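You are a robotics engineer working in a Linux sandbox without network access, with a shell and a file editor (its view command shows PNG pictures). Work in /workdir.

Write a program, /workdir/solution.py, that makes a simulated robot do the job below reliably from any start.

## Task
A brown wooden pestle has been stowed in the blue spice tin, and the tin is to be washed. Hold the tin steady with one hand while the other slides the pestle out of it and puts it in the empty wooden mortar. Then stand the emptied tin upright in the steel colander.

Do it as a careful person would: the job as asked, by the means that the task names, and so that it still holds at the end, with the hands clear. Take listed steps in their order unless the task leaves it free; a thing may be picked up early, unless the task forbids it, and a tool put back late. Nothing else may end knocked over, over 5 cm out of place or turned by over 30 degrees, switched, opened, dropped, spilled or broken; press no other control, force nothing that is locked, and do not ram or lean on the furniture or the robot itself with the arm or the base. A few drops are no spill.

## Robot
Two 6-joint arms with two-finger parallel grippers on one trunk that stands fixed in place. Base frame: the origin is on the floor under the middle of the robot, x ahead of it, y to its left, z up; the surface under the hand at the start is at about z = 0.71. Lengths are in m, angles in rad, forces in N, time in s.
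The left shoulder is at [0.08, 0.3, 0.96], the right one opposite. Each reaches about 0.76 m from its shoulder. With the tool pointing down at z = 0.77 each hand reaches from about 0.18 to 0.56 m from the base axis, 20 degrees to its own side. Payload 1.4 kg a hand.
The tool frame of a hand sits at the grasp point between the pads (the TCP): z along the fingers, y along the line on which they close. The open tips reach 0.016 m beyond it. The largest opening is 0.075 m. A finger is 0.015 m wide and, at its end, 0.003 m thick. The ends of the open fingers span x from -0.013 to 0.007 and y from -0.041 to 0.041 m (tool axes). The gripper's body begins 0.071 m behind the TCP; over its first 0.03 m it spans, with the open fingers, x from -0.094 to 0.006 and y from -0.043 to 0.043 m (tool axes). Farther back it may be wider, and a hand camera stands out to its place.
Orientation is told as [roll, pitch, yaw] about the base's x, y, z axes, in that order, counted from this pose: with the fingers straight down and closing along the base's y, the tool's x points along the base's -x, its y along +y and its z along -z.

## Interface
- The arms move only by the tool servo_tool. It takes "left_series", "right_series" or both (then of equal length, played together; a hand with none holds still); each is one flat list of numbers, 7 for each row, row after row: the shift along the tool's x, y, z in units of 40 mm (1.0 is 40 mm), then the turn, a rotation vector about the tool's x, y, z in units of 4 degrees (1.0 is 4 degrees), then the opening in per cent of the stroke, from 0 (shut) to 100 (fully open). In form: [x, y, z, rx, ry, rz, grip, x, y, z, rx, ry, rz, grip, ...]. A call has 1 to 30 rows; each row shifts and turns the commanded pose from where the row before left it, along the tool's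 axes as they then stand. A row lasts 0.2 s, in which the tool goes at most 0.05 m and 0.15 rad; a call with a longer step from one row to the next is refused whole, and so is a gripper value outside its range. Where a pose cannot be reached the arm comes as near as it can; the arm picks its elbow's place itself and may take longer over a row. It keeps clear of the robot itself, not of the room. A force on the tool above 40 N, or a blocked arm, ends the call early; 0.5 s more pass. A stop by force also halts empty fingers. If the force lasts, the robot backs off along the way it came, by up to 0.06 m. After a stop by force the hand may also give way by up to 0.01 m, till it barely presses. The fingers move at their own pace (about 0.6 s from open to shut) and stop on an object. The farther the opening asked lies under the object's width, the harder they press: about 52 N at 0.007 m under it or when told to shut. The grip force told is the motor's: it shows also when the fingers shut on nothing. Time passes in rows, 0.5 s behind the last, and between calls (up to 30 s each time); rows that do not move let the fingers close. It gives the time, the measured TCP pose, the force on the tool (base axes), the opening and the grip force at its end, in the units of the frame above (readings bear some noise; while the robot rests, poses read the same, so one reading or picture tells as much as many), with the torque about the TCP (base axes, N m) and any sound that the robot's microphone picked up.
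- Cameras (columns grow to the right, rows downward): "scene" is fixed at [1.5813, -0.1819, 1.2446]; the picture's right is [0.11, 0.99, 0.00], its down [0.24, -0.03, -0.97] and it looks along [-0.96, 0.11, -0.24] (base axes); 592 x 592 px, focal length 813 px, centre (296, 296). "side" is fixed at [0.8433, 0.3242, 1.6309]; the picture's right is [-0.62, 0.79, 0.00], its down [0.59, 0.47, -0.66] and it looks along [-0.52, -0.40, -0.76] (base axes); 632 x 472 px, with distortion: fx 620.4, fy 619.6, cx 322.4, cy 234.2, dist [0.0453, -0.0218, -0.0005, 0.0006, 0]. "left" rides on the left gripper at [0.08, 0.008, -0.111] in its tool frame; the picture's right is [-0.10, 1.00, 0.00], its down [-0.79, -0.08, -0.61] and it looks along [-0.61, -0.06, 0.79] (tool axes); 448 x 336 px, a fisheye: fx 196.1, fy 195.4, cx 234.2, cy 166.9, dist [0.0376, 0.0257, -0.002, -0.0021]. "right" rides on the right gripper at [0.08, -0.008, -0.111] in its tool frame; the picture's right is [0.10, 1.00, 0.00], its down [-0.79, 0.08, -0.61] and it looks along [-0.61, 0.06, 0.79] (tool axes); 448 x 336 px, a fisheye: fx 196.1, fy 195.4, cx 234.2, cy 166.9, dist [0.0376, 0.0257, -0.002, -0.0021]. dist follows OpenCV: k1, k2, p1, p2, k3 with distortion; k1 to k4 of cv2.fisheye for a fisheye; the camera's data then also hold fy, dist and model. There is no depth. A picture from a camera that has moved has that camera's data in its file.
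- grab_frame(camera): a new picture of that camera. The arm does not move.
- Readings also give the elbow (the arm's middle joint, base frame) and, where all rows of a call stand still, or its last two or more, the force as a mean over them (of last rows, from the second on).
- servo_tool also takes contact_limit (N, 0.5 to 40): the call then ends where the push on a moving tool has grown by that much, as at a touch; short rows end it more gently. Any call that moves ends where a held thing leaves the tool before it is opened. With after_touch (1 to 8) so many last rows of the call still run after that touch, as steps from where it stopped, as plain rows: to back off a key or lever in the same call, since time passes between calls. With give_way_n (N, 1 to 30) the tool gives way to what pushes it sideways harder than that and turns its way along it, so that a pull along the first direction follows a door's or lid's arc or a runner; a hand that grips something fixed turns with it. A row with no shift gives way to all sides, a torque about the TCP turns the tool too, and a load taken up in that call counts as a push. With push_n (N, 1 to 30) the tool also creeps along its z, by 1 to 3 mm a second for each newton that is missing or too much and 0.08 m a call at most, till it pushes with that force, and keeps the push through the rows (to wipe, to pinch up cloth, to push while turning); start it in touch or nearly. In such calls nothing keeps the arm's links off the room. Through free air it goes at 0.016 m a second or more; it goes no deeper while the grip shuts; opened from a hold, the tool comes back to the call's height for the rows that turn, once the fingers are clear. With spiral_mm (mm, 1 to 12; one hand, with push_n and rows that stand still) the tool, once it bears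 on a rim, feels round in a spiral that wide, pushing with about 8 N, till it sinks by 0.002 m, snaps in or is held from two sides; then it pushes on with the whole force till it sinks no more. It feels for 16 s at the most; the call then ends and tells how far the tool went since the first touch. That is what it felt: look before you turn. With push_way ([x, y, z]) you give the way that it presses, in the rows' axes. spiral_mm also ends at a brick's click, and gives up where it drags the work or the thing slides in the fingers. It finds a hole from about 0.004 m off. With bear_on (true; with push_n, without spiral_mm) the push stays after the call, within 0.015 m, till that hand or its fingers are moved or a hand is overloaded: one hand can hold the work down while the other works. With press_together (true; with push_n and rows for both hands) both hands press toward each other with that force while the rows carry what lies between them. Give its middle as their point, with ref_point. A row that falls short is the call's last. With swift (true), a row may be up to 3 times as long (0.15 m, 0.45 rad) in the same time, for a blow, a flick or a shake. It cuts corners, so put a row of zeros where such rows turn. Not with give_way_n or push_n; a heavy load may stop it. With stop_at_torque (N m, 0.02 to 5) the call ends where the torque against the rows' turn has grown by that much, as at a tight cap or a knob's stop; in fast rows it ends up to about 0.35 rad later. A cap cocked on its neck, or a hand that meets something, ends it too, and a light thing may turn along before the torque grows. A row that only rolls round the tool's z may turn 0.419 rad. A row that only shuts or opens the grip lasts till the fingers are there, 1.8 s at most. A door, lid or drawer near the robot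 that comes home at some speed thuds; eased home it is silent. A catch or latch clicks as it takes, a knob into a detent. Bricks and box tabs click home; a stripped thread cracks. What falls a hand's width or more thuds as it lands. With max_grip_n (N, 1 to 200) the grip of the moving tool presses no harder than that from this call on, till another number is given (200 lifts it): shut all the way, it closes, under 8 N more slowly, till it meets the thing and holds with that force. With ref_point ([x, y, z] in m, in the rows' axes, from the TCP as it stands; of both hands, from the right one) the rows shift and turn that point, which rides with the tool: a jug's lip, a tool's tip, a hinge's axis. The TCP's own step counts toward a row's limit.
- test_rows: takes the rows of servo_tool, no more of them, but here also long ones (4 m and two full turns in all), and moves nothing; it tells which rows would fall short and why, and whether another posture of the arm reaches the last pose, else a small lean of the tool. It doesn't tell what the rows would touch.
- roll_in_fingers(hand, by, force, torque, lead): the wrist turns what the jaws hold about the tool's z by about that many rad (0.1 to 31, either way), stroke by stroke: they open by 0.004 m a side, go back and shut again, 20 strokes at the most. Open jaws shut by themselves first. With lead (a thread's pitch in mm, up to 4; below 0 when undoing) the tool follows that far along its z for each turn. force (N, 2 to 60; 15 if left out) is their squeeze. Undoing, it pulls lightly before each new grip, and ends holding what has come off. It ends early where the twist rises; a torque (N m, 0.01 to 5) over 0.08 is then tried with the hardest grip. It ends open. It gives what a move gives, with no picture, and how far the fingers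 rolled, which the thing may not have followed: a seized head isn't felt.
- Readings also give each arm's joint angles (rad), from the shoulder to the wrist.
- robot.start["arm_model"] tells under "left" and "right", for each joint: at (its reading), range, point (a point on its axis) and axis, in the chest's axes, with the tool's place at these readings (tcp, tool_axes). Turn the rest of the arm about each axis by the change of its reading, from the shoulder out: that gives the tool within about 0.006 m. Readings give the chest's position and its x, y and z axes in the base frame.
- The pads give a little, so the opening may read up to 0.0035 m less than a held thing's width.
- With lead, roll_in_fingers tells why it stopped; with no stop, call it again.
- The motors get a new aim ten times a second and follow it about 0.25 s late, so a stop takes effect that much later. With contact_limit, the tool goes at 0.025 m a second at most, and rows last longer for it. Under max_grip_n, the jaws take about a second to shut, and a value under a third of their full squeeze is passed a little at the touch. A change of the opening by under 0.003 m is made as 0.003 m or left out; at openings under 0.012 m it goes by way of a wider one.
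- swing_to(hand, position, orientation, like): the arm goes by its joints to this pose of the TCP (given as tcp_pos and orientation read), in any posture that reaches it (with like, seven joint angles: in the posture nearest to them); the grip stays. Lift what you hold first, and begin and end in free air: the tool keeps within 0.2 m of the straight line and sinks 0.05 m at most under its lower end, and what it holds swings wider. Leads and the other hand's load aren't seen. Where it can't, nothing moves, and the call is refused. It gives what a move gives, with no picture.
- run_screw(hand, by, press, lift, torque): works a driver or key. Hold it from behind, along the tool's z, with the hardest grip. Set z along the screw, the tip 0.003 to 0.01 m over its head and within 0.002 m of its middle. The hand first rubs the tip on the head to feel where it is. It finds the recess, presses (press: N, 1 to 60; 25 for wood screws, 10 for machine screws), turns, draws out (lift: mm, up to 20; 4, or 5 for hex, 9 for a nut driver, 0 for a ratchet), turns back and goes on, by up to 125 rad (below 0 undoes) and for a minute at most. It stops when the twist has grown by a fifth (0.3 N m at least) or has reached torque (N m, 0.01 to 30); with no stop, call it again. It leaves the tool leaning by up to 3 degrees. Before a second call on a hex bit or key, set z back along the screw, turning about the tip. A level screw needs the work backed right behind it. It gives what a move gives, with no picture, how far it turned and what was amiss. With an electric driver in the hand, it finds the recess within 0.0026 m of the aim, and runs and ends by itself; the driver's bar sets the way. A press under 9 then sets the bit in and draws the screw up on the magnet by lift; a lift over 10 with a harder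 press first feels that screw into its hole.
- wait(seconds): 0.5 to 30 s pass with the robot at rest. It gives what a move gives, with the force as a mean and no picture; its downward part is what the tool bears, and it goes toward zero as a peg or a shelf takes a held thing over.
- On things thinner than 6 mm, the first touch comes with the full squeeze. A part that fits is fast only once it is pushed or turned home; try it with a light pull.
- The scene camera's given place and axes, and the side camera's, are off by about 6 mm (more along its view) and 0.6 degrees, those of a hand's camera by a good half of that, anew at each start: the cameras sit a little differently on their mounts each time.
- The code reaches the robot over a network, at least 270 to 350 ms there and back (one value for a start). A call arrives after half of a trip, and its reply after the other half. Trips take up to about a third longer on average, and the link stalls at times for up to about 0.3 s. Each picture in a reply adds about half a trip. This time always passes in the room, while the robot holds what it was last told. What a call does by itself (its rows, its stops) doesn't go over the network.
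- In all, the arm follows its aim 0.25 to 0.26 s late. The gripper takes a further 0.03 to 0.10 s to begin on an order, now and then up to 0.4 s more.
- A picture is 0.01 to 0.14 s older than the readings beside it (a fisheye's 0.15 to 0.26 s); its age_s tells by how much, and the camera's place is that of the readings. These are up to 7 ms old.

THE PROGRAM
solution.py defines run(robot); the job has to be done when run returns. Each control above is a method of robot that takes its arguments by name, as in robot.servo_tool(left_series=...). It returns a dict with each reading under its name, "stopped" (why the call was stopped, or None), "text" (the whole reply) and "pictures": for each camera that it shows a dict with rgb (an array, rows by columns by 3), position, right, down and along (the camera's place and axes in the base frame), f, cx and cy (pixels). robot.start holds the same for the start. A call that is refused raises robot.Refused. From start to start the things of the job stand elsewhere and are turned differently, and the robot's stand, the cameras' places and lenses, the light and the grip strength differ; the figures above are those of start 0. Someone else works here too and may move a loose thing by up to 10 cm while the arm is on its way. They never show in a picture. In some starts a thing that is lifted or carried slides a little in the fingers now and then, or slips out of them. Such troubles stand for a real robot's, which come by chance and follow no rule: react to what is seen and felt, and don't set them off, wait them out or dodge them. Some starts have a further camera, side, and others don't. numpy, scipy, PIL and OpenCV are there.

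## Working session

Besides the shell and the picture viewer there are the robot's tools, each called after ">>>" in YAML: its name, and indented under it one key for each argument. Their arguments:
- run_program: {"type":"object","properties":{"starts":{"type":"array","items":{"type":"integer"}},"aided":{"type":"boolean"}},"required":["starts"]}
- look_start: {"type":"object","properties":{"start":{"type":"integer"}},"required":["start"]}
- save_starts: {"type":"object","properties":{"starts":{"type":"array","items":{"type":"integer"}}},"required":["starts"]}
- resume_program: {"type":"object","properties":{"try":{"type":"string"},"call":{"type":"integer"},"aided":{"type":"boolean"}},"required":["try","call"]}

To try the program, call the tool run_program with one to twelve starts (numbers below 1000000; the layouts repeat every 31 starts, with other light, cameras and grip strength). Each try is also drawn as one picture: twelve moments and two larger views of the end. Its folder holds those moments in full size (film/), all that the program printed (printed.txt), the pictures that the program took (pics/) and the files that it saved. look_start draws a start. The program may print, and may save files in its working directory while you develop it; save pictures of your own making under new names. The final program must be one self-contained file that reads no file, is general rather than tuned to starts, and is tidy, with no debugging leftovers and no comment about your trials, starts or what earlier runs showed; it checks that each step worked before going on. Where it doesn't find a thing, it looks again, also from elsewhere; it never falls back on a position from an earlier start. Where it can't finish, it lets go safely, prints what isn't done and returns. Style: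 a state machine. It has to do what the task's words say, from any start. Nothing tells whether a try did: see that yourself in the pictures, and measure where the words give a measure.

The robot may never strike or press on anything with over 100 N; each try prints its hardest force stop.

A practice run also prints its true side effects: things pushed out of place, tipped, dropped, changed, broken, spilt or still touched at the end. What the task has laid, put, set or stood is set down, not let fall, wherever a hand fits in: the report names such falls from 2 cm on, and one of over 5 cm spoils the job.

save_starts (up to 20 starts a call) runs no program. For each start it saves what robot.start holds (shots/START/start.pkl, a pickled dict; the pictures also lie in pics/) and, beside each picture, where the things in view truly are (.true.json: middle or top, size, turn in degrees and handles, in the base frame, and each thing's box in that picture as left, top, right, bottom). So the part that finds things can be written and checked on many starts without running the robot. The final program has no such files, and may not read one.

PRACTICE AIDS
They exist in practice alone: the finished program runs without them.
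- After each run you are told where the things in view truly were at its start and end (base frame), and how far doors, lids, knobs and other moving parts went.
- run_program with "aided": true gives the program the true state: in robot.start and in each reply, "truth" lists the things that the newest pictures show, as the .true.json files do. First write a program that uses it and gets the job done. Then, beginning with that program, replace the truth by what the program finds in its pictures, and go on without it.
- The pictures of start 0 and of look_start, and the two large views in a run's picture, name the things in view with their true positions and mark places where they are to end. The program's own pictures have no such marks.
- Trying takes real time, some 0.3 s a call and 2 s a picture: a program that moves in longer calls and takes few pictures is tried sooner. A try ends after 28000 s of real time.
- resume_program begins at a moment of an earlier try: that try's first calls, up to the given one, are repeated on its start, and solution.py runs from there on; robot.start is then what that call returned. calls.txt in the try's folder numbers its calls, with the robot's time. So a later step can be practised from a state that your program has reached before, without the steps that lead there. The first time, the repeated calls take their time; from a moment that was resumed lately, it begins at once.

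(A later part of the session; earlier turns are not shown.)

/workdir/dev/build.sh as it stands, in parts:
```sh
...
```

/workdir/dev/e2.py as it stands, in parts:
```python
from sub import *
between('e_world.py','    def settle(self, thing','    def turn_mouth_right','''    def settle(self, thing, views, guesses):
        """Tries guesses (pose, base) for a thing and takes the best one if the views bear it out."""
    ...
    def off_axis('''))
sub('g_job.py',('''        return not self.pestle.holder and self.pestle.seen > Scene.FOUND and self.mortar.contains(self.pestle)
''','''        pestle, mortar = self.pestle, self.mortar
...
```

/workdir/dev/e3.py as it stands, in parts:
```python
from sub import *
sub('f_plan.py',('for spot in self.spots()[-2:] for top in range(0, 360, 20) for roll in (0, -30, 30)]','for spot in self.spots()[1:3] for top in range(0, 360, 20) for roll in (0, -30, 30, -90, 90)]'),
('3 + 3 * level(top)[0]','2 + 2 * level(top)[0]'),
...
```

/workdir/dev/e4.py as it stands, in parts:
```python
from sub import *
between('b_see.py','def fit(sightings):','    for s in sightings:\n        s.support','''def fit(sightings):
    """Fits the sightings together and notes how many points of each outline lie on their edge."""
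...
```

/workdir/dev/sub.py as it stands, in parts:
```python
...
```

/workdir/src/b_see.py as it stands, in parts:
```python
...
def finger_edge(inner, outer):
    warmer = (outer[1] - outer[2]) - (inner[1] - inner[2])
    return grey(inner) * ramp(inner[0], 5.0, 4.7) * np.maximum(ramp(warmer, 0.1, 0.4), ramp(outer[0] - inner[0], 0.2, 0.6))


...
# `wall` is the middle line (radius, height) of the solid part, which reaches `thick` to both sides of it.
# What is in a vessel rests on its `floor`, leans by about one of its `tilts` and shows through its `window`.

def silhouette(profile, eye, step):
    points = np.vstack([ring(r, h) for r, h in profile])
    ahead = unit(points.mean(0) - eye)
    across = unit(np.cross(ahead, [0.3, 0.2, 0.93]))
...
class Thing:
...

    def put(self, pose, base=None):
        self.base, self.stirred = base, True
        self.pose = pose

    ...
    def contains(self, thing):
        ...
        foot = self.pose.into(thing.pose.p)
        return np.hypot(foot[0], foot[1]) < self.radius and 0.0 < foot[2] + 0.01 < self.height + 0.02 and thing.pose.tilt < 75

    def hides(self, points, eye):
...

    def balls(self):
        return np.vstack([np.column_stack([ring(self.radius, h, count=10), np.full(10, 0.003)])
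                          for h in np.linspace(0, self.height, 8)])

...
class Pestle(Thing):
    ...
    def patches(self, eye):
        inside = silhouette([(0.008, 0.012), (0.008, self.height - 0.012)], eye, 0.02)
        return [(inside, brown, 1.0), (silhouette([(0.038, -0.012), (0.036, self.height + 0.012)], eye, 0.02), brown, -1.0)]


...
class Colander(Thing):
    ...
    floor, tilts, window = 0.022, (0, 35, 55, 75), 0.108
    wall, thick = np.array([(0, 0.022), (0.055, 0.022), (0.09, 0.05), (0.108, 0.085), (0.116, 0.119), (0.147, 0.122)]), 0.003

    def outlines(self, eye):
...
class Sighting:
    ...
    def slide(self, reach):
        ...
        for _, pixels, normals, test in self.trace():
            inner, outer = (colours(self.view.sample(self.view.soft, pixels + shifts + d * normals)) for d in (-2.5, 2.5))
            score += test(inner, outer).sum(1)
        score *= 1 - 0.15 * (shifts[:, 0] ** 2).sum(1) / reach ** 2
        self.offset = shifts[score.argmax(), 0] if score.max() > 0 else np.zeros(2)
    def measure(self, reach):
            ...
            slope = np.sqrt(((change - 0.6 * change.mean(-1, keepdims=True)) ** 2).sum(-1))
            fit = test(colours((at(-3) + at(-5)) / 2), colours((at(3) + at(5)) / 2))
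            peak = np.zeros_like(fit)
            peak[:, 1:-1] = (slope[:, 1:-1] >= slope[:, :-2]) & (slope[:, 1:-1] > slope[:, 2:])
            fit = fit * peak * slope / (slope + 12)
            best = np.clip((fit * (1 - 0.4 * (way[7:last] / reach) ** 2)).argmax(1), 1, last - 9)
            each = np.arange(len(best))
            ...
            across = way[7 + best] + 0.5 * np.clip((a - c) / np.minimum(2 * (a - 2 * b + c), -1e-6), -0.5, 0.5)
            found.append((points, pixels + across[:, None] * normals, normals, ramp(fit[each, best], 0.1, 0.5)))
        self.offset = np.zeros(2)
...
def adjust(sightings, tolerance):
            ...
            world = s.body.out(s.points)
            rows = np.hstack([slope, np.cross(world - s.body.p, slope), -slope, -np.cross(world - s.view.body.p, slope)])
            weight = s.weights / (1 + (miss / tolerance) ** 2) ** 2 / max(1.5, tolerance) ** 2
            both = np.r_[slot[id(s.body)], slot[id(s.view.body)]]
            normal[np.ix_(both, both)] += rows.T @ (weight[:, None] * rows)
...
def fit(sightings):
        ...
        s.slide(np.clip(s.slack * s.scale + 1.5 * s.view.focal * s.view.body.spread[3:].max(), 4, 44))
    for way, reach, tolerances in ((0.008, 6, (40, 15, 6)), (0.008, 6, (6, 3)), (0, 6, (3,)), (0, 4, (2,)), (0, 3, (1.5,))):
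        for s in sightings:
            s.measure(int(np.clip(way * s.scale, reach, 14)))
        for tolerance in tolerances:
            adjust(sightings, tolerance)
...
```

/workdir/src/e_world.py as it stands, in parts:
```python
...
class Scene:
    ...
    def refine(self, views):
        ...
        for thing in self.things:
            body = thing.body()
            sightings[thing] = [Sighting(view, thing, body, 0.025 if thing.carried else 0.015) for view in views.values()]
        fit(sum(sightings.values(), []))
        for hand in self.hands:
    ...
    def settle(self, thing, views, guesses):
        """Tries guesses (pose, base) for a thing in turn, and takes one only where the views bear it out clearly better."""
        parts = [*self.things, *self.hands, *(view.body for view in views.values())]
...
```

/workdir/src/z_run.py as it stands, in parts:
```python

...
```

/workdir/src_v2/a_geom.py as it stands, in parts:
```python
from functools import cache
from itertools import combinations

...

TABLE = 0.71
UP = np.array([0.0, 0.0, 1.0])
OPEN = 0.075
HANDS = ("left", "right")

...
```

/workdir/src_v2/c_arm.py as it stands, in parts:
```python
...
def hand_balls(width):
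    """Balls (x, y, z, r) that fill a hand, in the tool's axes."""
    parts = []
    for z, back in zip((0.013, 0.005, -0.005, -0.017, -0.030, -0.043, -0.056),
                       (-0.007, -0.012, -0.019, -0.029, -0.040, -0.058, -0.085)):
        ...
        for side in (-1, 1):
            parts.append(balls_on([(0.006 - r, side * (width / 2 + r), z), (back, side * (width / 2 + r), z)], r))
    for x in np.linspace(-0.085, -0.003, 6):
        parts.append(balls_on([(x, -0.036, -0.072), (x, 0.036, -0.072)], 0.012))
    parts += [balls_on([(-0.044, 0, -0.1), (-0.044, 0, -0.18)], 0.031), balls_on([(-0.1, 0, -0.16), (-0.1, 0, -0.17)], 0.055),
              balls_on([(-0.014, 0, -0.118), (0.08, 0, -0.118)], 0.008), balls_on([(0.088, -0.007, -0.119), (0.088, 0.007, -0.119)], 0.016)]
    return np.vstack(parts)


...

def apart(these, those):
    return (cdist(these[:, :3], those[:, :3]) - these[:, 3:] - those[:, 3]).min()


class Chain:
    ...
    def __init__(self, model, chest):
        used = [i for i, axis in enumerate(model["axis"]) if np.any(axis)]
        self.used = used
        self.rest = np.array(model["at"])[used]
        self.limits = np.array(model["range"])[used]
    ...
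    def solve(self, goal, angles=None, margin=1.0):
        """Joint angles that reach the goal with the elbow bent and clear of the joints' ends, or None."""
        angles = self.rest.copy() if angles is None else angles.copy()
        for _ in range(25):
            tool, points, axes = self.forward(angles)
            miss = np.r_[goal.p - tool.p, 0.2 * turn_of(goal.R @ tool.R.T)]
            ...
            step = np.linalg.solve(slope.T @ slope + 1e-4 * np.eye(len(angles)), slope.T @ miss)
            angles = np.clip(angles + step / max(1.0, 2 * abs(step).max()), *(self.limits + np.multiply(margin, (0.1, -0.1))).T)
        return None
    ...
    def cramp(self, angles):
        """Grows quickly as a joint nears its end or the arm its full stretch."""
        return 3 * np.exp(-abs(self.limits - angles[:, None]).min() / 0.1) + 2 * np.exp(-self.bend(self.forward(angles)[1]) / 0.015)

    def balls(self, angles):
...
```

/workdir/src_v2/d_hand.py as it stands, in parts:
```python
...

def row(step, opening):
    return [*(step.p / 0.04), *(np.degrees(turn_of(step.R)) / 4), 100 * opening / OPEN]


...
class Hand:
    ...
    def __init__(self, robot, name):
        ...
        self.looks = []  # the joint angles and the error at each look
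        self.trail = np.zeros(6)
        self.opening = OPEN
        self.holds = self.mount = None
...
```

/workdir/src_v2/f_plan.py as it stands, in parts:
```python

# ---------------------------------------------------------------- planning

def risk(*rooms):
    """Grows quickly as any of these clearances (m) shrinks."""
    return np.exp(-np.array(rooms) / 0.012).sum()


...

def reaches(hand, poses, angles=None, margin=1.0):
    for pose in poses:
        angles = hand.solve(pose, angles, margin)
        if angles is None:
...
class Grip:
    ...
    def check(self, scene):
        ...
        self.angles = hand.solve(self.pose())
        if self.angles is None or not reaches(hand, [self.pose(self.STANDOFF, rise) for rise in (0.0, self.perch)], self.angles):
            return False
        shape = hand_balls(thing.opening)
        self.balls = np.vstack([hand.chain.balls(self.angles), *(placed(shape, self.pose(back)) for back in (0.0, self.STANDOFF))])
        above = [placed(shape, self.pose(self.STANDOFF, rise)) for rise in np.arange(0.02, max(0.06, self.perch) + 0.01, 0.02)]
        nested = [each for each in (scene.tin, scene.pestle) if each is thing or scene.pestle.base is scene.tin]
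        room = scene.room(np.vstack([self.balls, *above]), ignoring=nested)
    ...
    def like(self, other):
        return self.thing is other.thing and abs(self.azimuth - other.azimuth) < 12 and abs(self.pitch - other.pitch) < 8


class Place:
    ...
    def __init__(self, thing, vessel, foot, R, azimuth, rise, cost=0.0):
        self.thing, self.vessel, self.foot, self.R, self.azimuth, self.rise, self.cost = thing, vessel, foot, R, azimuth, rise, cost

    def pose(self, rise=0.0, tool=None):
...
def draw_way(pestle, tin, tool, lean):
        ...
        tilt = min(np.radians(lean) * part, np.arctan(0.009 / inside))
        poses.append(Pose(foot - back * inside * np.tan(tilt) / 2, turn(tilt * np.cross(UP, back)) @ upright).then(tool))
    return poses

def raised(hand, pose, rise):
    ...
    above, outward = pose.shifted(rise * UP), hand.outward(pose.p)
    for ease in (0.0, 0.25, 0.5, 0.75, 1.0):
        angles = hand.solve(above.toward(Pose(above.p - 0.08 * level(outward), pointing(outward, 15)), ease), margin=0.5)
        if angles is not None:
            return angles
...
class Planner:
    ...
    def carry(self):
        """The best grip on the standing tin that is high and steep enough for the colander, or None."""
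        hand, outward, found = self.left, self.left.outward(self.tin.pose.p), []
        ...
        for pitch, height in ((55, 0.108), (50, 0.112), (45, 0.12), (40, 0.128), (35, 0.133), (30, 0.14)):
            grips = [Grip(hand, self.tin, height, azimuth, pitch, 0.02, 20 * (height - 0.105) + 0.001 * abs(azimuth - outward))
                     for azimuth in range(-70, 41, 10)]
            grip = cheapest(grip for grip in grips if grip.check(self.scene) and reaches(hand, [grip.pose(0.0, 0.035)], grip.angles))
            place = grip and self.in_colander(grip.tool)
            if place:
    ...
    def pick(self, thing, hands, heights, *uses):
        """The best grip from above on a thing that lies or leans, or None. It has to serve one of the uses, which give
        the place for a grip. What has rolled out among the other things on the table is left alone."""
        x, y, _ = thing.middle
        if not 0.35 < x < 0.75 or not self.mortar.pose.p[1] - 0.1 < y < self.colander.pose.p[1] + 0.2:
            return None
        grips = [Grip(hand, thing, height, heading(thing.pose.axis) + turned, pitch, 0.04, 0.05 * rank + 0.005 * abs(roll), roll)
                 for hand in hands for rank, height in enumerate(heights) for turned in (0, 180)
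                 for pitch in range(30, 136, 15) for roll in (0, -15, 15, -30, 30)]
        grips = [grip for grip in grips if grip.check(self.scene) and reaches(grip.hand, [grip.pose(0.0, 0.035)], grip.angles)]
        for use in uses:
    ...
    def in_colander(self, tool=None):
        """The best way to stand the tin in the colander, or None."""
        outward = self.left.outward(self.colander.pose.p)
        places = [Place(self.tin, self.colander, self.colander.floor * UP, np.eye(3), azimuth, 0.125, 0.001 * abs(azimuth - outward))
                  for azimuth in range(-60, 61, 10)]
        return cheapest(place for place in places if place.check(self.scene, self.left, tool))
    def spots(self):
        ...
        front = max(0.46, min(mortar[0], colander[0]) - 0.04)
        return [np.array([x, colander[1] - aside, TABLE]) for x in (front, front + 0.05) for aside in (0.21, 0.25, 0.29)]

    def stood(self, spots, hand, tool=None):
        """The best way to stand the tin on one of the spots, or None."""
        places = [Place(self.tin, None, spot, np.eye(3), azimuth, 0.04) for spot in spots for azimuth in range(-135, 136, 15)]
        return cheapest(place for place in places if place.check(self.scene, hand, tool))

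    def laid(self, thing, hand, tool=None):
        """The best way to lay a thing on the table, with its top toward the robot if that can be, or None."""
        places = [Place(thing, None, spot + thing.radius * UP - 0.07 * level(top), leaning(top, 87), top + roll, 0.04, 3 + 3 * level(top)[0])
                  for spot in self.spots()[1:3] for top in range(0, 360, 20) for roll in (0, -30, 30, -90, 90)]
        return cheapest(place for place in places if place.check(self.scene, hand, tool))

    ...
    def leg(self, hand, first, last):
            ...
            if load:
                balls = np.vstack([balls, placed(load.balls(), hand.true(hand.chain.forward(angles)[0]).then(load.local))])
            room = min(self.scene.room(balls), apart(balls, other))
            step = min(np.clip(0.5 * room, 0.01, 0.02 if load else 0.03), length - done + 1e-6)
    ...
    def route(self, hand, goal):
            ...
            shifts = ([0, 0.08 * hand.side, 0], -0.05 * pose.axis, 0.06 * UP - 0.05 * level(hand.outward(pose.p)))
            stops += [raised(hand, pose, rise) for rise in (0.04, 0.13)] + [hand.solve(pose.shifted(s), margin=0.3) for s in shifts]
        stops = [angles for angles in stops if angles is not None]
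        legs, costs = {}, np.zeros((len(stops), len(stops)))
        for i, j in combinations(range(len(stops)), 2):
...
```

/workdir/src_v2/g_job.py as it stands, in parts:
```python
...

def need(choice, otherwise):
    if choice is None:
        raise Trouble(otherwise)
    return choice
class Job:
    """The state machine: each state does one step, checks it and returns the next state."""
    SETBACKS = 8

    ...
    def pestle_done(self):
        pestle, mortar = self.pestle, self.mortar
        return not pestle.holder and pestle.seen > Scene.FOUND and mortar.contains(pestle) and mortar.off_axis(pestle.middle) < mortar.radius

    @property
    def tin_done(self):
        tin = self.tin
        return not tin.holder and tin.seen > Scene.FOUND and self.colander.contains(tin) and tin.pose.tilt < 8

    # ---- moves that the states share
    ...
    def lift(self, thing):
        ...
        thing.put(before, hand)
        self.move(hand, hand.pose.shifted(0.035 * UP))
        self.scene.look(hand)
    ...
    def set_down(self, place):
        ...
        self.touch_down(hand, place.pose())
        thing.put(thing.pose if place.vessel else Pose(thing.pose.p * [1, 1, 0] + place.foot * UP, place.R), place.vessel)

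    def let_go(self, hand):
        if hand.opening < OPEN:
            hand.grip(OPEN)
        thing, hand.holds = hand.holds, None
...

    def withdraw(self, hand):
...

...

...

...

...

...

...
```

```bash
cd /workdir/dev; python - <<'E'
from sub import *
sub('a_geom.py',('from functools import cache\n','''"""Takes the pestle out of the spice tin, puts it in the mortar and stands the tin in the colander.

The outlines of the four things are fitted to all pictures at once, together with the true poses of the hands and the
cameras (Scene). Grips, places and ways are chosen by reach and clearance (Planner). A state machine (Job) does the
steps, checks each of them by sight and by the fingers' width, and looks afresh after any setback.
"""
from functools import cache
'''),
('''TABLE = 0.71
UP = np.array([0.0, 0.0, 1.0])
OPEN = 0.075
''','''TABLE = 0.71  # the height of the table's top
OPEN = 0.075  # the fingers' largest opening
UP = np.array([0.0, 0.0, 1.0])
'''))
sub('b_see.py',
('''    return grey(inner) * ramp(inner[0], 5.0, 4.7) * np.maximum(ramp(warmer, 0.1, 0.4), ramp(outer[0] - inner[0], 0.2, 0.6))
''','''    dark = grey(inner) * ramp(inner[0], 5.0, 4.7)
    return dark * np.maximum(ramp(warmer, 0.1, 0.4), ramp(outer[0] - inner[0], 0.2, 0.6))
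'''),
('''        return np.hypot(foot[0], foot[1]) < self.radius and 0.0 < foot[2] + 0.01 < self.height + 0.02 and thing.pose.tilt < 75
''','''        inside = np.hypot(foot[0], foot[1]) < self.radius and -0.01 < foot[2] < self.height + 0.01
        return inside and thing.pose.tilt < 75
'''),
('''        return [(inside, brown, 1.0), (silhouette([(0.038, -0.012), (0.036, self.height + 0.012)], eye, 0.02), brown, -1.0)]
''','''        around = silhouette([(0.038, -0.012), (0.036, self.height + 0.012)], eye, 0.02)
        return [(inside, brown, 1.0), (around, brown, -1.0)]
'''),
('''    wall, thick = np.array([(0, 0.022), (0.055, 0.022), (0.09, 0.05), (0.108, 0.085), (0.116, 0.119), (0.147, 0.122)]), 0.003
''','''    wall = np.array([(0, 0.022), (0.055, 0.022), (0.09, 0.05), (0.108, 0.085), (0.116, 0.119), (0.147, 0.122)])
    thick = 0.003
'''),
('''            inner, outer = (colours(self.view.sample(self.view.soft, pixels + shifts + d * normals)) for d in (-2.5, 2.5))
            score += test(inner, outer).sum(1)
''','''            inner, outer = (self.view.sample(self.view.soft, pixels + shifts + d * normals) for d in (-2.5, 2.5))
            score += test(colours(inner), colours(outer)).sum(1)
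'''),
('''            rows = np.hstack([slope, np.cross(world - s.body.p, slope), -slope, -np.cross(world - s.view.body.p, slope)])
''','''            rows = np.hstack([slope, np.cross(world - s.body.p, slope),
                              -slope, -np.cross(world - s.view.body.p, slope)])
'''),
('''    for way, reach, tolerances in ((0.008, 6, (40, 15, 6)), (0.008, 6, (6, 3)), (0, 6, (3,)), (0, 4, (2,)), (0, 3, (1.5,))):
        for s in sightings:
            s.measure(int(np.clip(way * s.scale, reach, 14)))
''','''    coarse_to_fine = (0.008, 6, (40, 15, 6)), (0.008, 6, (6, 3)), (0, 6, (3,)), (0, 4, (2,)), (0, 3, (1.5,))
    for metres, pixels, tolerances in coarse_to_fine:
        for s in sightings:
            s.measure(int(np.clip(metres * s.scale, pixels, 14)))
'''),
('''            fit = test(colours((at(-3) + at(-5)) / 2), colours((at(3) + at(5)) / 2))
            peak = np.zeros_like(fit)
''','''            match = test(colours((at(-3) + at(-5)) / 2), colours((at(3) + at(5)) / 2))
            peak = np.zeros_like(match)
'''),
('''            fit = fit * peak * slope / (slope + 12)
            best = np.clip((fit * (1''','''            match = match * peak * slope / (slope + 12)
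            best = np.clip((match * (1'''),
('ramp(fit[each, best], 0.1, 0.5)','ramp(match[each, best], 0.1, 0.5)'),
('''# What is in a vessel rests on its `floor`, leans by about one of its `tilts` and shows through its `window`.
''','''# What is in a vessel rests on its `floor`, leans by about one of its `tilts` and shows through its `window`.
# A hand comes to a thing with its fingers `opening` apart.
'''),
('''def silhouette(profile, eye, step):
''','''def silhouette(profile, eye, step):
    """Points on the outline that an eye sees of a shape with this profile (radius, height)."""
'''),
('''    def put(self, pose, base=None):
''','''    def put(self, pose, base=None):
        """Notes that the thing is now at about this pose and goes with that base."""
'''),
('''    def balls(self):
        return np.vstack([np.column_stack''','''    def balls(self):
        """Small balls (x, y, z, r) all round the thing, in its own axes."""
        return np.vstack([np.column_stack'''),
)
sub('c_arm.py',
('''    parts += [balls_on([(-0.044, 0, -0.1), (-0.044, 0, -0.18)], 0.031), balls_on([(-0.1, 0, -0.16), (-0.1, 0, -0.17)], 0.055),
              balls_on([(-0.014, 0, -0.118), (0.08, 0, -0.118)], 0.008), balls_on([(0.088, -0.007, -0.119), (0.088, 0.007, -0.119)], 0.016)]
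    return np.vstack(parts)
''','''    motor = balls_on([(-0.044, 0, -0.1), (-0.044, 0, -0.18)], 0.031)
    wrist = balls_on([(-0.1, 0, -0.16), (-0.1, 0, -0.17)], 0.055)
    bracket = balls_on([(-0.014, 0, -0.118), (0.08, 0, -0.118)], 0.008)
    camera = balls_on([(0.088, -0.007, -0.119), (0.088, 0.007, -0.119)], 0.016)
    return np.vstack([*fingers, *palm, motor, wrist, bracket, camera])
'''),
('''    parts = []
''','''    fingers = []
'''),
('''            parts.append(balls_on([(0.006 - r, side * (width / 2 + r), z), (back, side * (width / 2 + r), z)], r))
    for x in np.linspace(-0.085, -0.003, 6):
        parts.append(balls_on([(x, -0.036, -0.072), (x, 0.036, -0.072)], 0.012))
''','''            fingers.append(balls_on([(0.006 - r, side * (width / 2 + r), z), (back, side * (width / 2 + r), z)], r))
    palm = [balls_on([(x, -0.036, -0.072), (x, 0.036, -0.072)], 0.012) for x in np.linspace(-0.085, -0.003, 6)]
'''),
('''        used = [i for i, axis in enumerate(model["axis"]) if np.any(axis)]
        self.used = used
''','''        self.used = used = [i for i, axis in enumerate(model["axis"]) if np.any(axis)]
'''),
('''        angles = self.rest.copy() if angles is None else angles.copy()
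''','''        angles = self.rest.copy() if angles is None else angles.copy()
        lowest, highest = (self.limits + np.multiply(margin, (0.1, -0.1))).T
'''),
('''*(self.limits + np.multiply(margin, (0.1, -0.1))).T)''','''lowest, highest)'''),
('''        return 3 * np.exp(-abs(self.limits - angles[:, None]).min() / 0.1) + 2 * np.exp(-self.bend(self.forward(angles)[1]) / 0.015)
''','''        to_end, bend = abs(self.limits - angles[:, None]).min(), self.bend(self.forward(angles)[1])
        return 3 * np.exp(-to_end / 0.1) + 2 * np.exp(-bend / 0.015)
'''),
('''def apart(these, those):
''','''def apart(these, those):
    """The least distance between two sets of balls."""
'''))
sub('d_hand.py',('''def row(step, opening):
''','''def row(step, opening):
    """A step in the tool's axes as a row of servo_tool."""
'''),
('''        self.trail = np.zeros(6)
''','''        self.trail = np.zeros(6)  # how far each joint now trails its aim
'''))
sub('e_world.py',
('''            body = thing.body()
            sightings[thing] = [Sighting(view, thing, body, 0.025 if thing.carried else 0.015) for view in views.values()]
''','''            body, slack = thing.body(), 0.025 if thing.carried else 0.015
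            sightings[thing] = [Sighting(view, thing, body, slack) for view in views.values()]
'''),
('''"""Tries guesses (pose, base) for a thing in turn, and takes one only where the views bear it out clearly better."""''',
 '''"""Tries guesses (pose, base) for a thing, and takes one only where the views bear it out clearly better."""'''))
sub('f_plan.py',
('''        if self.angles is None or not reaches(hand, [self.pose(self.STANDOFF, rise) for rise in (0.0, self.perch)], self.angles):
            return False
        shape = hand_balls(thing.opening)
        self.balls = np.vstack([hand.chain.balls(self.angles), *(placed(shape, self.pose(back)) for back in (0.0, self.STANDOFF))])
        above = [placed(shape, self.pose(self.STANDOFF, rise)) for rise in np.arange(0.02, max(0.06, self.perch) + 0.01, 0.02)]
''','''        way_in = (self.pose(self.STANDOFF, rise) for rise in (0.0, self.perch))
        if self.angles is None or not reaches(hand, way_in, self.angles):
            return False
        shape = hand_balls(thing.opening)
        beside = [placed(shape, self.pose(back)) for back in (0.0, self.STANDOFF)]
        above = [placed(shape, self.pose(self.STANDOFF, rise))
                 for rise in np.arange(0.02, max(0.06, self.perch) + 0.01, 0.02)]
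        self.balls = np.vstack([hand.chain.balls(self.angles), *beside])
'''),
('''        return self.thing is other.thing and abs(self.azimuth - other.azimuth) < 12 and abs(self.pitch - other.pitch) < 8
''','''        same_way = abs(self.azimuth - other.azimuth) < 12 and abs(self.pitch - other.pitch) < 8
        return self.thing is other.thing and same_way

    def lifts(self):
        """Whether the hand can go straight up from it."""
        return reaches(self.hand, [self.pose(0.0, LIFT)], self.angles)
'''),
('''        self.thing, self.vessel, self.foot, self.R, self.azimuth, self.rise, self.cost = thing, vessel, foot, R, azimuth, rise, cost
''','''        self.thing, self.vessel, self.foot, self.R = thing, vessel, foot, R
        self.azimuth, self.rise, self.cost = azimuth, rise, cost
'''),
('''        poses.append(Pose(foot - back * inside * np.tan(tilt) / 2, turn(tilt * np.cross(UP, back)) @ upright).then(tool))
''','''        leant = Pose(foot - back * inside * np.tan(tilt) / 2, turn(tilt * np.cross(UP, back)) @ upright)
        poses.append(leant.then(tool))
'''),
('''    for ease in (0.0, 0.25, 0.5, 0.75, 1.0):
        angles = hand.solve(above.toward(Pose(above.p - 0.08 * level(outward), pointing(outward, 15)), ease), margin=0.5)
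''','''    in_line = Pose(above.p - 0.08 * level(outward), pointing(outward, 15))
    for ease in (0.0, 0.25, 0.5, 0.75, 1.0):
        angles = hand.solve(above.toward(in_line, ease), margin=0.5)
'''),
('''        """The best grip on the standing tin that is high and steep enough for the colander, or None."""''',
 '''        """The best grip on the standing tin with which the hand clears the colander's rim, or None.
        The steeper the fingers, the lower they can grip, and the more room the tin has to slide in them."""'''),
('''            grips = [Grip(hand, self.tin, height, azimuth, pitch, 0.02, 20 * (height - 0.105) + 0.001 * abs(azimuth - outward))
                     for azimuth in range(-70, 41, 10)]
            grip = cheapest(grip for grip in grips if grip.check(self.scene) and reaches(hand, [grip.pose(0.0, 0.035)], grip.angles))
''','''            cost = 20 * (height - 0.105)
            grips = [Grip(hand, self.tin, height, azimuth, pitch, 0.02, cost + 0.001 * abs(azimuth - outward))
                     for azimuth in range(-70, 41, 10)]
            grip = cheapest(grip for grip in grips if grip.check(self.scene) and grip.lifts())
'''),
('''        """The best grip from above on a thing that lies or leans, or None. It has to serve one of the uses, which give
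        the place for a grip. What has rolled out among the other things on the table is left alone."""
        x, y, _ = thing.middle
''','''        """The best grip from above on a thing that lies or leans, or None. It has to serve one of the uses, which
        give the place for a grip. What has rolled out among the other things on the table is left alone."""
        (x, y, _), azimuth = thing.middle, heading(thing.pose.axis)
'''),
('''Grip(hand, thing, height, heading(thing.pose.axis) + turned, pitch''','''Grip(hand, thing, height, azimuth + turned, pitch'''),
('''grip.check(self.scene) and reaches(grip.hand, [grip.pose(0.0, 0.035)], grip.angles)]''','''grip.check(self.scene) and grip.lifts()]'''),
('''        outward = self.left.outward(self.colander.pose.p)
        places = [Place(self.tin, self.colander, self.colander.floor * UP, np.eye(3), azimuth, 0.125, 0.001 * abs(azimuth - outward))
''','''        outward, floor = self.left.outward(self.colander.pose.p), self.colander.floor * UP
        places = [Place(self.tin, self.colander, floor, np.eye(3), azimuth, 0.125, 0.001 * abs(azimuth - outward))
'''),
('''        return [np.array([x, colander[1] - aside, TABLE]) for x in (front, front + 0.05) for aside in (0.21, 0.25, 0.29)]
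''','''        return [np.array([x, colander[1] - aside, TABLE])
                for x in (front, front + 0.05) for aside in (0.21, 0.25, 0.29)]
'''),
('''        places = [Place(self.tin, None, spot, np.eye(3), azimuth, 0.04) for spot in spots for azimuth in range(-135, 136, 15)]
''','''        places = [Place(self.tin, None, spot, np.eye(3), azimuth, 0.04)
                  for spot in spots for azimuth in range(-135, 136, 15)]
'''),
('''        places = [Place(thing, None, spot + thing.radius * UP - 0.07 * level(top), leaning(top, 87), top + roll, 0.04, 3 + 3 * level(top)[0])
''','''        places = [Place(thing, None, spot + thing.radius * UP - 0.07 * level(top), leaning(top, 87),
                        top + roll, 0.04, 3 + 3 * level(top)[0])
'''),
('''                balls = np.vstack([balls, placed(load.balls(), hand.true(hand.chain.forward(angles)[0]).then(load.local))])
''','''                tool = hand.true(hand.chain.forward(angles)[0])
                balls = np.vstack([balls, placed(load.balls(), tool.then(load.local))])
'''),
('''            stops += [raised(hand, pose, rise) for rise in (0.04, 0.13)] + [hand.solve(pose.shifted(s), margin=0.3) for s in shifts]
''','''            stops += [raised(hand, pose, rise) for rise in (0.04, 0.13)]
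            stops += [hand.solve(pose.shifted(shift), margin=0.3) for shift in shifts]
'''),
('''# ---------------------------------------------------------------- planning

''','''# ---------------------------------------------------------------- planning

LIFT = 0.035  # how far a thing is lifted before its seat in the fingers is checked


'''),
('''def reaches(hand, poses, angles=None, margin=1.0):
''','''def reaches(hand, poses, angles=None, margin=1.0):
    """Whether the hand reaches the poses one after the other, starting near these joint angles."""
'''))
sub('g_job.py',
('''        return not pestle.holder and pestle.seen > Scene.FOUND and mortar.contains(pestle) and mortar.off_axis(pestle.middle) < mortar.radius
''','''        inside = mortar.contains(pestle) and mortar.off_axis(pestle.middle) < mortar.radius
        return inside and not pestle.holder and pestle.seen > Scene.FOUND
'''),
('''        return not tin.holder and tin.seen > Scene.FOUND and self.colander.contains(tin) and tin.pose.tilt < 8
''','''        return self.colander.contains(tin) and tin.pose.tilt < 8 and not tin.holder and tin.seen > Scene.FOUND
'''),
('hand.pose.shifted(0.035 * UP))','hand.pose.shifted(LIFT * UP))'),
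('''        thing.put(thing.pose if place.vessel else Pose(thing.pose.p * [1, 1, 0] + place.foot * UP, place.R), place.vessel)
''','''        if place.vessel:
            thing.put(thing.pose, place.vessel)
        else:
            thing.put(Pose([*thing.pose.p[:2], place.foot[2]], place.R))
'''),
('''                self.travel(hand, Pose(hand.park.p + np.multiply(shift, (1, hand.side, 1)), pointing(hand.side * azimuth, pitch)))
''','''                lookout = hand.park.p + np.multiply(shift, (1, hand.side, 1))
                self.travel(hand, Pose(lookout, pointing(hand.side * azimuth, pitch)))
'''),
('''            way = need(self.plan.draw(pestle.local.inverse(), hand.angles, 0.3), "the right hand cannot draw the pestle out")
''','''            way = need(self.plan.draw(pestle.local.inverse(), hand.angles, 0.3), "the pestle cannot be drawn out")
'''),
('SETBACKS = 8','SETBACKS = 12'),
('''    def let_go(self, hand):
''','''    def let_go(self, hand):
        """Opens a hand, and notes that what it held is on its own again."""
'''),
('''    def withdraw(self, hand):
''','''    def withdraw(self, hand):
        """Opens a hand and takes it to its place high over the table's edge."""
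'''),
('''    def hold_tin(self):
''','''    def hold_tin(self):
        """Grips the tin with the left hand, where that leaves the pestle free for the right."""
'''),
('''    def grip_pestle(self):
''','''    def grip_pestle(self):
        """Grips the pestle's top with the right hand."""
'''),
('''    def place_pestle(self):
''','''    def place_pestle(self):
        """Leans the pestle in the mortar."""
'''),
('''    def place_tin(self):
''','''    def place_tin(self):
        """Stands the tin in the middle of the colander."""
'''),
('''    def finish(self):
''','''    def finish(self):
        """Takes the hands clear."""
'''),
('''def need(choice, otherwise):
''','''def need(choice, otherwise):
    """The choice, if there is one."""
'''))
E
cd ../src; awk 'length>120{print FILENAME":"FNR":"$0}' *.py; cat ../dev/lib.py | head -20
```

```text
import glob,sys
sys.path.insert(0,'/workdir/dev')
for f in sorted(glob.glob('/workdir/src/[a-y]_*.py')): exec(compile(open(f).read(),f,'exec'))
from cam import start; from mont import mont
import pickle,time
R0=np.diag([-1.,1,-1])
def rpose(r,h): return Pose(r[h+'_tcp_pos'],Rotation.from_euler('xyz',r[h+'_orientation']).as_matrix()@R0)
def cpose(c): return Pose(c['position'],Rotation.from_matrix(np.column_stack([c['right'],c['down'],c['along']])).as_matrix())
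def draw(view,sights,k=2,box=None):
    im=cv2.resize(view.lens['rgb'][...,::-1],None,fx=k,fy=k,interpolation=cv2.INTER_CUBIC)
    if view.screen is not None:
        m=cv2.resize((view.screen<5).astype(np.uint8),None,fx=k,fy=k,interpolation=cv2.INTER_NEAREST)
        cv2.drawContours(im,cv2.findContours(m,cv2.RETR_LIST,cv2.CHAIN_APPROX_SIMPLE)[0],-1,(255,0,255),1)
    for s in sights:
        if s.view is not view or not s.count: continue
        for p in view.project(s.body.out(s.points)): cv2.circle(im,tuple(((p+.5)*k-.5).astype(int).tolist()),1,(0,255,0),-1)
        for p,w in zip(s.edges,s.weights):
            if w>0.3: cv2.circle(im,tuple(((p+.5)*k-.5).astype(int).tolist()),1,(0,255,255),-1)
    if box is not None: im=im[box[1]*k:box[3]*k,box[0]*k:box[2]*k]
    return im
```

```bash
cd /workdir/dev; python - <<'E'
from sub import *
between('g_job.py','    def give_up(self):','    def finish(self):','''    def give_up(self):
        """Sets down what is carried, lets go and tells what is not done."""
        for hand in self.hands[::-1]:
            try:
                if hand.holds and hand.holds.carried and hand.grips(hand.holds):
                    self.put_aside(hand)
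                self.withdraw(hand)
            except (Trouble, self.robot.Refused) as trouble:
                print(f"the {hand.name} hand stays where it is: {trouble}")
        if not self.pestle_done:
            print("Not done: the pestle is not in the mortar.")
        if not self.tin_done:
            print("Not done: the tin does not stand in the colander.")
        return None

''')
sub('g_job.py',('''    def let_go(self, hand):
''','''    def put_aside(self, hand):
        """Sets down what a hand carries at a free place or, failing that, right under it."""
        thing = hand.holds
        try:
            place = self.plan.stood(self.plan.spots(), hand) if thing is self.tin else None
            self.set_down(need(place or self.plan.laid(thing, hand), "there is no free place"))
        except Trouble:
            lowest = placed(thing.balls(), thing.pose)[:, 2].min()
            self.touch_down(hand, hand.pose.shifted((TABLE - lowest) * UP))

    def let_go(self, hand):
'''))
E
cat > same.py <<'E'
from replay import *
for s in sys.argv[1:]:
    R=Replay(s); worst=[0]
    ga=Replay.__getattr__
    def mk(self,n,ga=ga):
        f=ga(self,n)
        def g(**k):
            r=f(**k); k0=self.L[self.i][1]
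            if n=='servo_tool':
                for key in k:
                    a,b=np.atleast_1d(k[key]),np.atleast_1d(k0.get(key,[]))
                    worst[0]=max(worst[0],abs(a-b).max() if a.shape==b.shape else 99)
            return r
        return g
    Replay.__getattr__=mk
    try: Job(R).work()
    except End: print('  end at',R.i,'of',len(R.L))
    Replay.__getattr__=ga
    print(s,'worst row difference',worst)
E
(python same.py 016_start107 016_start103 016_start28 > s1.txt 2>&1 &  python same.py 016_start5 016_start110 016_start104 > s2.txt 2>&1; wait); cat s1.txt s2.txt
```

```text
take_tin: the tin slid in the fingers
take_tin: the tin slid in the fingers
take_tin: the tin slid in the fingers
Done: the pestle is in the mortar and the tin stands in the colander.
016_start107 worst row difference [0]
place_pestle: the right hand cannot reach [ 0.45 -0.23  0.89]
Done: the pestle is in the mortar and the tin stands in the colander.
016_start103 worst row difference [0]
Done: the pestle is in the mortar and the tin stands in the colander.
016_start28 worst row difference [0]
place_tin: the tin slipped out of the left hand
Done: the pestle is in the mortar and the tin stands in the colander.
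016_start5 worst row difference [0]
Done: the pestle is in the mortar and the tin stands in the colander.
016_start110 worst row difference [0]
replay differs at 87 grab_frame servo_tool
  end at 87 of 145
016_start104 worst row difference [99]
```

```bash
cd /workdir; bash dev/build.sh src/z_run.py; python -c "import ast;ast.parse(open('solution.py').read())"; wc -l solution.py; grep -n "open(\|pickle\|truth" solution.py; md5sum solution.py
```

```text
1542 solution.py
c843b46d88a051a39fbe6873d949ddaa  solution.py
```

>>> run_program:
  starts: [200,201,202,203,204,205,206,207,208,209,210,211]

```text
start 200: the program ran to its end; ended at 176 s after 135 calls; force stops 0; side effects: none; picture: runs/017_start200/film.png
truly, at the start (base frame, m): anise tin middle [0.507, 0.0, 0.79], turned -90.0 degrees; wooden pestle middle [0.507, 0.0, 0.826], turned -90.0 degrees; wooden mortar middle [0.479, -0.184, 0.761], turned 140.0 degrees; colander middle [0.467, 0.23, 0.772], turned -90.0 degrees; tin lid middle [0.387, -0.4, 0.72], turned -90.0 degrees; bottle cap middle [0.741, -0.342, 0.902], turned -90.0 degrees; jar lid middle [0.732, -0.242, 0.785], turned -20.0 degrees; fish sauce bottle middle [0.741, -0.342, 0.81], turned -90.0 degrees; sugar jar middle [0.731, -0.242, 0.746], turned -20.0 degrees; jar lid middle [0.736, -0.153, 0.785], turned -80.0 degrees; salt jar middle [0.736, -0.152, 0.746], turned -80.0 degrees; wind guard middle [0.5, -0.715, 0.809], turned -90.0 degrees; clay pot middle [0.495, -0.735, 0.844], turned -115.0 degrees
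truly, at the end (base frame, m): anise tin middle [0.469, 0.229, 0.812], turned -80.0 degrees; wooden pestle middle [0.463, -0.216, 0.818], turned -108.0 degrees; wooden mortar middle [0.479, -0.184, 0.761], turned 140.0 degrees; colander middle [0.467, 0.23, 0.772], turned -90.0 degrees; tin lid middle [0.387, -0.4, 0.72], turned -90.0 degrees
Done: the pestle is in the mortar and the tin stands in the colander.

start 201: the program ran to its end; ended at 194 s after 132 calls; force stops 0; side effects: none; picture: runs/017_start201/film.png
truly, at the start (base frame, m): anise tin middle [0.453, 0.05, 0.79], turned -90.0 degrees; wooden pestle middle [0.453, 0.05, 0.826], turned -90.0 degrees; wooden mortar middle [0.528, -0.134, 0.761], turned -178.0 degrees; colander middle [0.395, 0.267, 0.772], turned 90.0 degrees; tin lid middle [0.333, -0.35, 0.72], turned -90.0 degrees; bottle cap middle [0.687, -0.292, 0.902], turned -90.0 degrees; fish sauce bottle middle [0.687, -0.292, 0.81], turned -90.0 degrees; jar lid middle [0.678, -0.192, 0.785], turned -20.0 degrees; sugar jar middle [0.677, -0.192, 0.746], turned -20.0 degrees; jar lid middle [0.682, -0.103, 0.785], turned -80.0 degrees; wind guard middle [0.45, -0.665, 0.809], turned -90.0 degrees; salt jar middle [0.682, -0.102, 0.746], turned -80.0 degrees; clay pot middle [0.445, -0.685, 0.844], turned -115.0 degrees; gas stove middle [0.449, -0.713, 0.76], turned -90.0 degrees
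truly, at the end (base frame, m): anise tin middle [0.398, 0.267, 0.812], turned -29.0 degrees; wooden pestle middle [0.522, -0.169, 0.818], turned -133.0 degrees; wooden mortar middle [0.528, -0.134, 0.761], turned -177.0 degrees; colander middle [0.395, 0.267, 0.772], turned 90.0 degrees; tin lid middle [0.333, -0.35, 0.72], turned -90.0 degrees; bottle cap middle [0.687, -0.292, 0.902], turned -90.0 degrees; clay pot middle [0.445, -0.685, 0.844], turned -115.0 degrees
Done: the pestle is in the mortar and the tin stands in the colander.

start 202: the program ran to its end; ended at 285 s after 185 calls; force stops 0; side effects: none; picture: runs/017_start202/film.png
truly, at the start (base frame, m): anise tin middle [0.64, -0.153, 0.79], turned -90.0 degrees; wooden pestle middle [0.64, -0.153, 0.826], turned -90.0 degrees; wooden mortar middle [0.586, -0.385, 0.761], turned 118.0 degrees; colander middle [0.583, 0.078, 0.772], turned 85.0 degrees; tin lid middle [0.52, -0.553, 0.72], turned -90.0 degrees
truly, at the end (base frame, m): anise tin middle [0.577, 0.08, 0.812], turned -62.0 degrees; wooden pestle middle [0.553, -0.395, 0.817], turned -105.0 degrees; wooden mortar middle [0.586, -0.385, 0.761], turned 118.0 degrees; colander middle [0.583, 0.078, 0.772], turned 85.0 degrees
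Done: the pestle is in the mortar and the tin stands in the colander.

start 203: the program ran to its end; ended at 179 s after 130 calls; force stops 0; side effects: none; picture: runs/017_start203/film.png
truly, at the start (base frame, m): anise tin middle [0.501, 0.0, 0.79], turned -90.0 degrees; wooden pestle middle [0.501, 0.0, 0.826], turned -90.0 degrees; wooden mortar middle [0.456, -0.205, 0.761], turned -154.0 degrees; colander middle [0.4, 0.26, 0.772], turned 87.0 degrees; tin lid middle [0.381, -0.4, 0.72], turned -90.0 degrees; bottle cap middle [0.735, -0.342, 0.902], turned -90.0 degrees; jar lid middle [0.726, -0.242, 0.785], turned -20.0 degrees; fish sauce bottle middle [0.735, -0.342, 0.81], turned -90.0 degrees; sugar jar middle [0.725, -0.242, 0.746], turned -20.0 degrees; jar lid middle [0.73, -0.153, 0.785], turned -80.0 degrees; salt jar middle [0.73, -0.152, 0.746], turned -80.0 degrees; wind guard middle [0.45, -0.715, 0.809], turned -90.0 degrees; clay pot middle [0.445, -0.735, 0.844], turned -115.0 degrees
truly, at the end (base frame, m): anise tin middle [0.401, 0.263, 0.812], turned -78.0 degrees; wooden pestle middle [0.446, -0.238, 0.818], turned -87.0 degrees; wooden mortar middle [0.456, -0.205, 0.761], turned -154.0 degrees; colander middle [0.4, 0.26, 0.772], turned 87.0 degrees; tin lid middle [0.381, -0.4, 0.72], turned -90.0 degrees
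place_tin: the tin slipped out of the left hand
Done: the pestle is in the mortar and the tin stands in the colander.

start 204: the program ran to its end; ended at 291 s after 195 calls; force stops 0; side effects: none; picture: runs/017_start204/film.png
truly, at the start (base frame, m): anise tin middle [0.59, -0.045, 0.79], turned -90.0 degrees; wooden pestle middle [0.59, -0.045, 0.826], turned -90.0 degrees; wooden mortar middle [0.625, -0.352, 0.761], turned -101.0 degrees; colander middle [0.529, 0.312, 0.772], turned 95.0 degrees
truly, at the end (base frame, m): anise tin middle [0.519, 0.307, 0.812], turned -68.0 degrees; wooden pestle middle [0.601, -0.379, 0.819], turned 149.0 degrees; wooden mortar middle [0.625, -0.352, 0.761], turned -101.0 degrees; colander middle [0.529, 0.312, 0.772], turned 95.0 degrees; tin lid middle [0.47, -0.445, 0.72], turned -90.0 degrees
draw_pestle: the pestle slipped out of the right hand
take_tin: the tin slid in the fingers
Done: the pestle is in the mortar and the tin stands in the colander.

start 205: the program ran to its end; ended at 178 s after 132 calls; force stops 0; side effects: none; picture: runs/017_start205/film.png
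truly, at the start (base frame, m): anise tin middle [0.476, 0.0, 0.79], turned -90.0 degrees; wooden pestle middle [0.476, 0.0, 0.826], turned -90.0 degrees; wooden mortar middle [0.508, -0.176, 0.761], turned 17.0 degrees; colander middle [0.436, 0.23, 0.772], turned -90.0 degrees; tin lid middle [0.356, -0.4, 0.72], turned -90.0 degrees; bottle cap middle [0.71, -0.342, 0.902], turned -90.0 degrees; jar lid middle [0.701, -0.242, 0.785], turned -20.0 degrees; fish sauce bottle middle [0.71, -0.342, 0.81], turned -90.0 degrees; sugar jar middle [0.7, -0.242, 0.746], turned -20.0 degrees; jar lid middle [0.705, -0.153, 0.785], turned -80.0 degrees; salt jar middle [0.705, -0.152, 0.746], turned -80.0 degrees; wind guard middle [0.45, -0.715, 0.809], turned -90.0 degrees; clay pot middle [0.445, -0.735, 0.844], turned -115.0 degrees
truly, at the end (base frame, m): anise tin middle [0.435, 0.229, 0.812], turned -80.0 degrees; wooden pestle middle [0.495, -0.209, 0.818], turned -105.0 degrees; wooden mortar middle [0.508, -0.176, 0.761], turned 17.0 degrees; colander middle [0.436, 0.23, 0.772], turned -90.0 degrees; tin lid middle [0.356, -0.4, 0.72], turned -90.0 degrees; bottle cap middle [0.71, -0.342, 0.902], turned -90.0 degrees
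Done: the pestle is in the mortar and the tin stands in the colander.

start 206: the program ran to its end; ended at 195 s after 143 calls; force stops 0; side effects: none; picture: runs/017_start206/film.png
truly, at the start (base frame, m): anise tin middle [0.6, 0.0, 0.79], turned -90.0 degrees; wooden pestle middle [0.6, 0.0, 0.826], turned -90.0 degrees; wooden mortar middle [0.629, -0.225, 0.761], turned -134.0 degrees; colander middle [0.49, 0.333, 0.772], turned -21.0 degrees; tin lid middle [0.48, -0.4, 0.72], turned -90.0 degrees; wind guard middle [0.45, -0.715, 0.809], turned -90.0 degrees; clay pot middle [0.445, -0.735, 0.844], turned -115.0 degrees; bottle cap middle [0.834, -0.342, 0.902], turned -90.0 degrees; jar lid middle [0.825, -0.242, 0.785], turned -20.0 degrees
truly, at the end (base frame, m): anise tin middle [0.494, 0.335, 0.812], turned -58.0 degrees; wooden pestle middle [0.617, -0.259, 0.818], turned -102.0 degrees; wooden mortar middle [0.629, -0.225, 0.761], turned -134.0 degrees; colander middle [0.49, 0.333, 0.772], turned -21.0 degrees; tin lid middle [0.48, -0.4, 0.72], turned -90.0 degrees
Done: the pestle is in the mortar and the tin stands in the colander.

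start 207: the program ran to its end; ended at 235 s after 167 calls; force stops 0; side effects: none; picture: runs/017_start207/film.png
truly, at the start (base frame, m): anise tin middle [0.64, -0.159, 0.79], turned -90.0 degrees; wooden pestle middle [0.64, -0.159, 0.826], turned -90.0 degrees; wooden mortar middle [0.503, -0.36, 0.761], turned 91.0 degrees; colander middle [0.551, 0.134, 0.772], turned 67.0 degrees; tin lid middle [0.52, -0.559, 0.72], turned -90.0 degrees
truly, at the end (base frame, m): anise tin middle [0.546, 0.135, 0.812], turned -43.0 degrees; wooden pestle middle [0.477, -0.383, 0.817], turned -80.0 degrees; wooden mortar middle [0.503, -0.36, 0.761], turned 91.0 degrees; colander middle [0.551, 0.134, 0.772], turned 67.0 degrees
Done: the pestle is in the mortar and the tin stands in the colander.

start 208: the program ran to its end; ended at 178 s after 144 calls; force stops 0; side effects: none; picture: runs/017_start208/film.png
truly, at the start (base frame, m): anise tin middle [0.64, -0.085, 0.79], turned -90.0 degrees; wooden pestle middle [0.64, -0.085, 0.826], turned -90.0 degrees; wooden mortar middle [0.694, -0.398, 0.761], turned -69.0 degrees; colander middle [0.534, 0.235, 0.772], turned 128.0 degrees
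truly, at the end (base frame, m): anise tin middle [0.528, 0.238, 0.812], turned -68.0 degrees; wooden pestle middle [0.663, -0.416, 0.818], turned -86.0 degrees; wooden mortar middle [0.694, -0.398, 0.761], turned -69.0 degrees; colander middle [0.534, 0.235, 0.772], turned 128.0 degrees; tin lid middle [0.52, -0.485, 0.72], turned -90.0 degrees
Done: the pestle is in the mortar and the tin stands in the colander.

start 209: the program ran to its end; ended at 175 s after 139 calls; force stops 0; side effects: none; picture: runs/017_start209/film.png
truly, at the start (base frame, m): anise tin middle [0.59, -0.018, 0.79], turned -90.0 degrees; wooden pestle middle [0.59, -0.018, 0.826], turned -90.0 degrees; wooden mortar middle [0.511, -0.283, 0.761], turned -176.0 degrees; colander middle [0.55, 0.212, 0.772], turned -90.0 degrees; tin lid middle [0.47, -0.418, 0.72], turned -90.0 degrees; wind guard middle [0.5, -0.665, 0.809], turned -90.0 degrees; clay pot middle [0.495, -0.685, 0.844], turned -115.0 degrees; gas stove middle [0.499, -0.713, 0.76], turned -90.0 degrees; jar lid middle [0.815, -0.26, 0.785], turned -20.0 degrees; bottle cap middle [0.824, -0.36, 0.902], turned -90.0 degrees; sugar jar middle [0.814, -0.26, 0.746], turned -20.0 degrees; fish sauce bottle middle [0.824, -0.36, 0.81], turned -90.0 degrees
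truly, at the end (base frame, m): anise tin middle [0.554, 0.211, 0.812], turned -78.0 degrees; wooden pestle middle [0.491, -0.312, 0.818], turned -117.0 degrees; wooden mortar middle [0.511, -0.283, 0.761], turned -176.0 degrees; colander middle [0.55, 0.212, 0.772], turned -90.0 degrees; tin lid middle [0.47, -0.418, 0.72], turned -90.0 degrees
Done: the pestle is in the mortar and the tin stands in the colander.

start 210: the program ran to its end; ended at 185 s after 136 calls; force stops 0; side effects: none; picture: runs/017_start210/film.png
truly, at the start (base frame, m): anise tin middle [0.596, 0.0, 0.79], turned -90.0 degrees; wooden pestle middle [0.596, 0.0, 0.826], turned -90.0 degrees; wooden mortar middle [0.567, -0.228, 0.761], turned 123.0 degrees; colander middle [0.437, 0.302, 0.772], turned -126.0 degrees; tin lid middle [0.476, -0.4, 0.72], turned -90.0 degrees; wind guard middle [0.45, -0.715, 0.809], turned -90.0 degrees; bottle cap middle [0.83, -0.342, 0.902], turned -90.0 degrees; clay pot middle [0.445, -0.735, 0.844], turned -115.0 degrees; jar lid middle [0.821, -0.242, 0.785], turned -20.0 degrees; fish sauce bottle middle [0.83, -0.342, 0.81], turned -90.0 degrees
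truly, at the end (base frame, m): anise tin middle [0.44, 0.301, 0.812], turned -66.0 degrees; wooden pestle middle [0.549, -0.258, 0.818], turned -102.0 degrees; wooden mortar middle [0.567, -0.228, 0.761], turned 123.0 degrees; colander middle [0.437, 0.302, 0.772], turned -126.0 degrees; tin lid middle [0.476, -0.4, 0.72], turned -90.0 degrees
Done: the pestle is in the mortar and the tin stands in the colander.

start 211: the program ran to its end; ended at 793 s after 514 calls; force stops 0; side effects: none; picture: runs/017_start211/film.png
truly, at the start (base frame, m): anise tin middle [0.519, 0.05, 0.79], turned -90.0 degrees; wooden pestle middle [0.519, 0.05, 0.826], turned -90.0 degrees; wooden mortar middle [0.598, -0.224, 0.761], turned -82.0 degrees; colander middle [0.467, 0.39, 0.772], turned -90.0 degrees; tin lid middle [0.399, -0.35, 0.72], turned -90.0 degrees; bottle cap middle [0.753, -0.292, 0.902], turned -90.0 degrees; fish sauce bottle middle [0.753, -0.292, 0.81], turned -90.0 degrees; jar lid middle [0.744, -0.192, 0.785], turned -20.0 degrees; wind guard middle [0.5, -0.665, 0.809], turned -90.0 degrees; sugar jar middle [0.743, -0.192, 0.746], turned -20.0 degrees; clay pot middle [0.495, -0.685, 0.844], turned -115.0 degrees; jar lid middle [0.748, -0.103, 0.785], turned -80.0 degrees; gas stove middle [0.499, -0.713, 0.76], turned -90.0 degrees; salt jar middle [0.748, -0.102, 0.746], turned -80.0 degrees
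truly, at the end (base frame, m): anise tin middle [0.469, 0.39, 0.812], turned -58.0 degrees; wooden pestle middle [0.589, -0.191, 0.818], turned -93.0 degrees; wooden mortar middle [0.598, -0.224, 0.761], turned -82.0 degrees; colander middle [0.467, 0.39, 0.772], turned -90.0 degrees; tin lid middle [0.399, -0.35, 0.72], turned -90.0 degrees
grip_pestle: the right hand missed the pestle
grip_pestle: the right hand cannot get at the pestle
grip_pestle: the right hand was stopped: row 3 (row 3: the arm would meet the other arm; short by 0.007 m and 0.0 rad)
grip_pestle: the right hand has no free way to [0.47 0.07 0.98]
grip_pestle: the right hand cannot get at the pestle
grip_pestle: the right hand cannot get at the pestle
grip_pestle: the right hand cannot get at the pestle
grip_pestle: the right hand cannot get at the pestle
grip_pestle: the right hand has no free way to [0.47 0.07 0.98]
grip_pestle: the right hand cannot get at the pestle
take_tin: the tin slid in the fingers
take_tin: the tin slid in the fingers
Done: the pestle is in the mortar and the tin stands in the colander.
```

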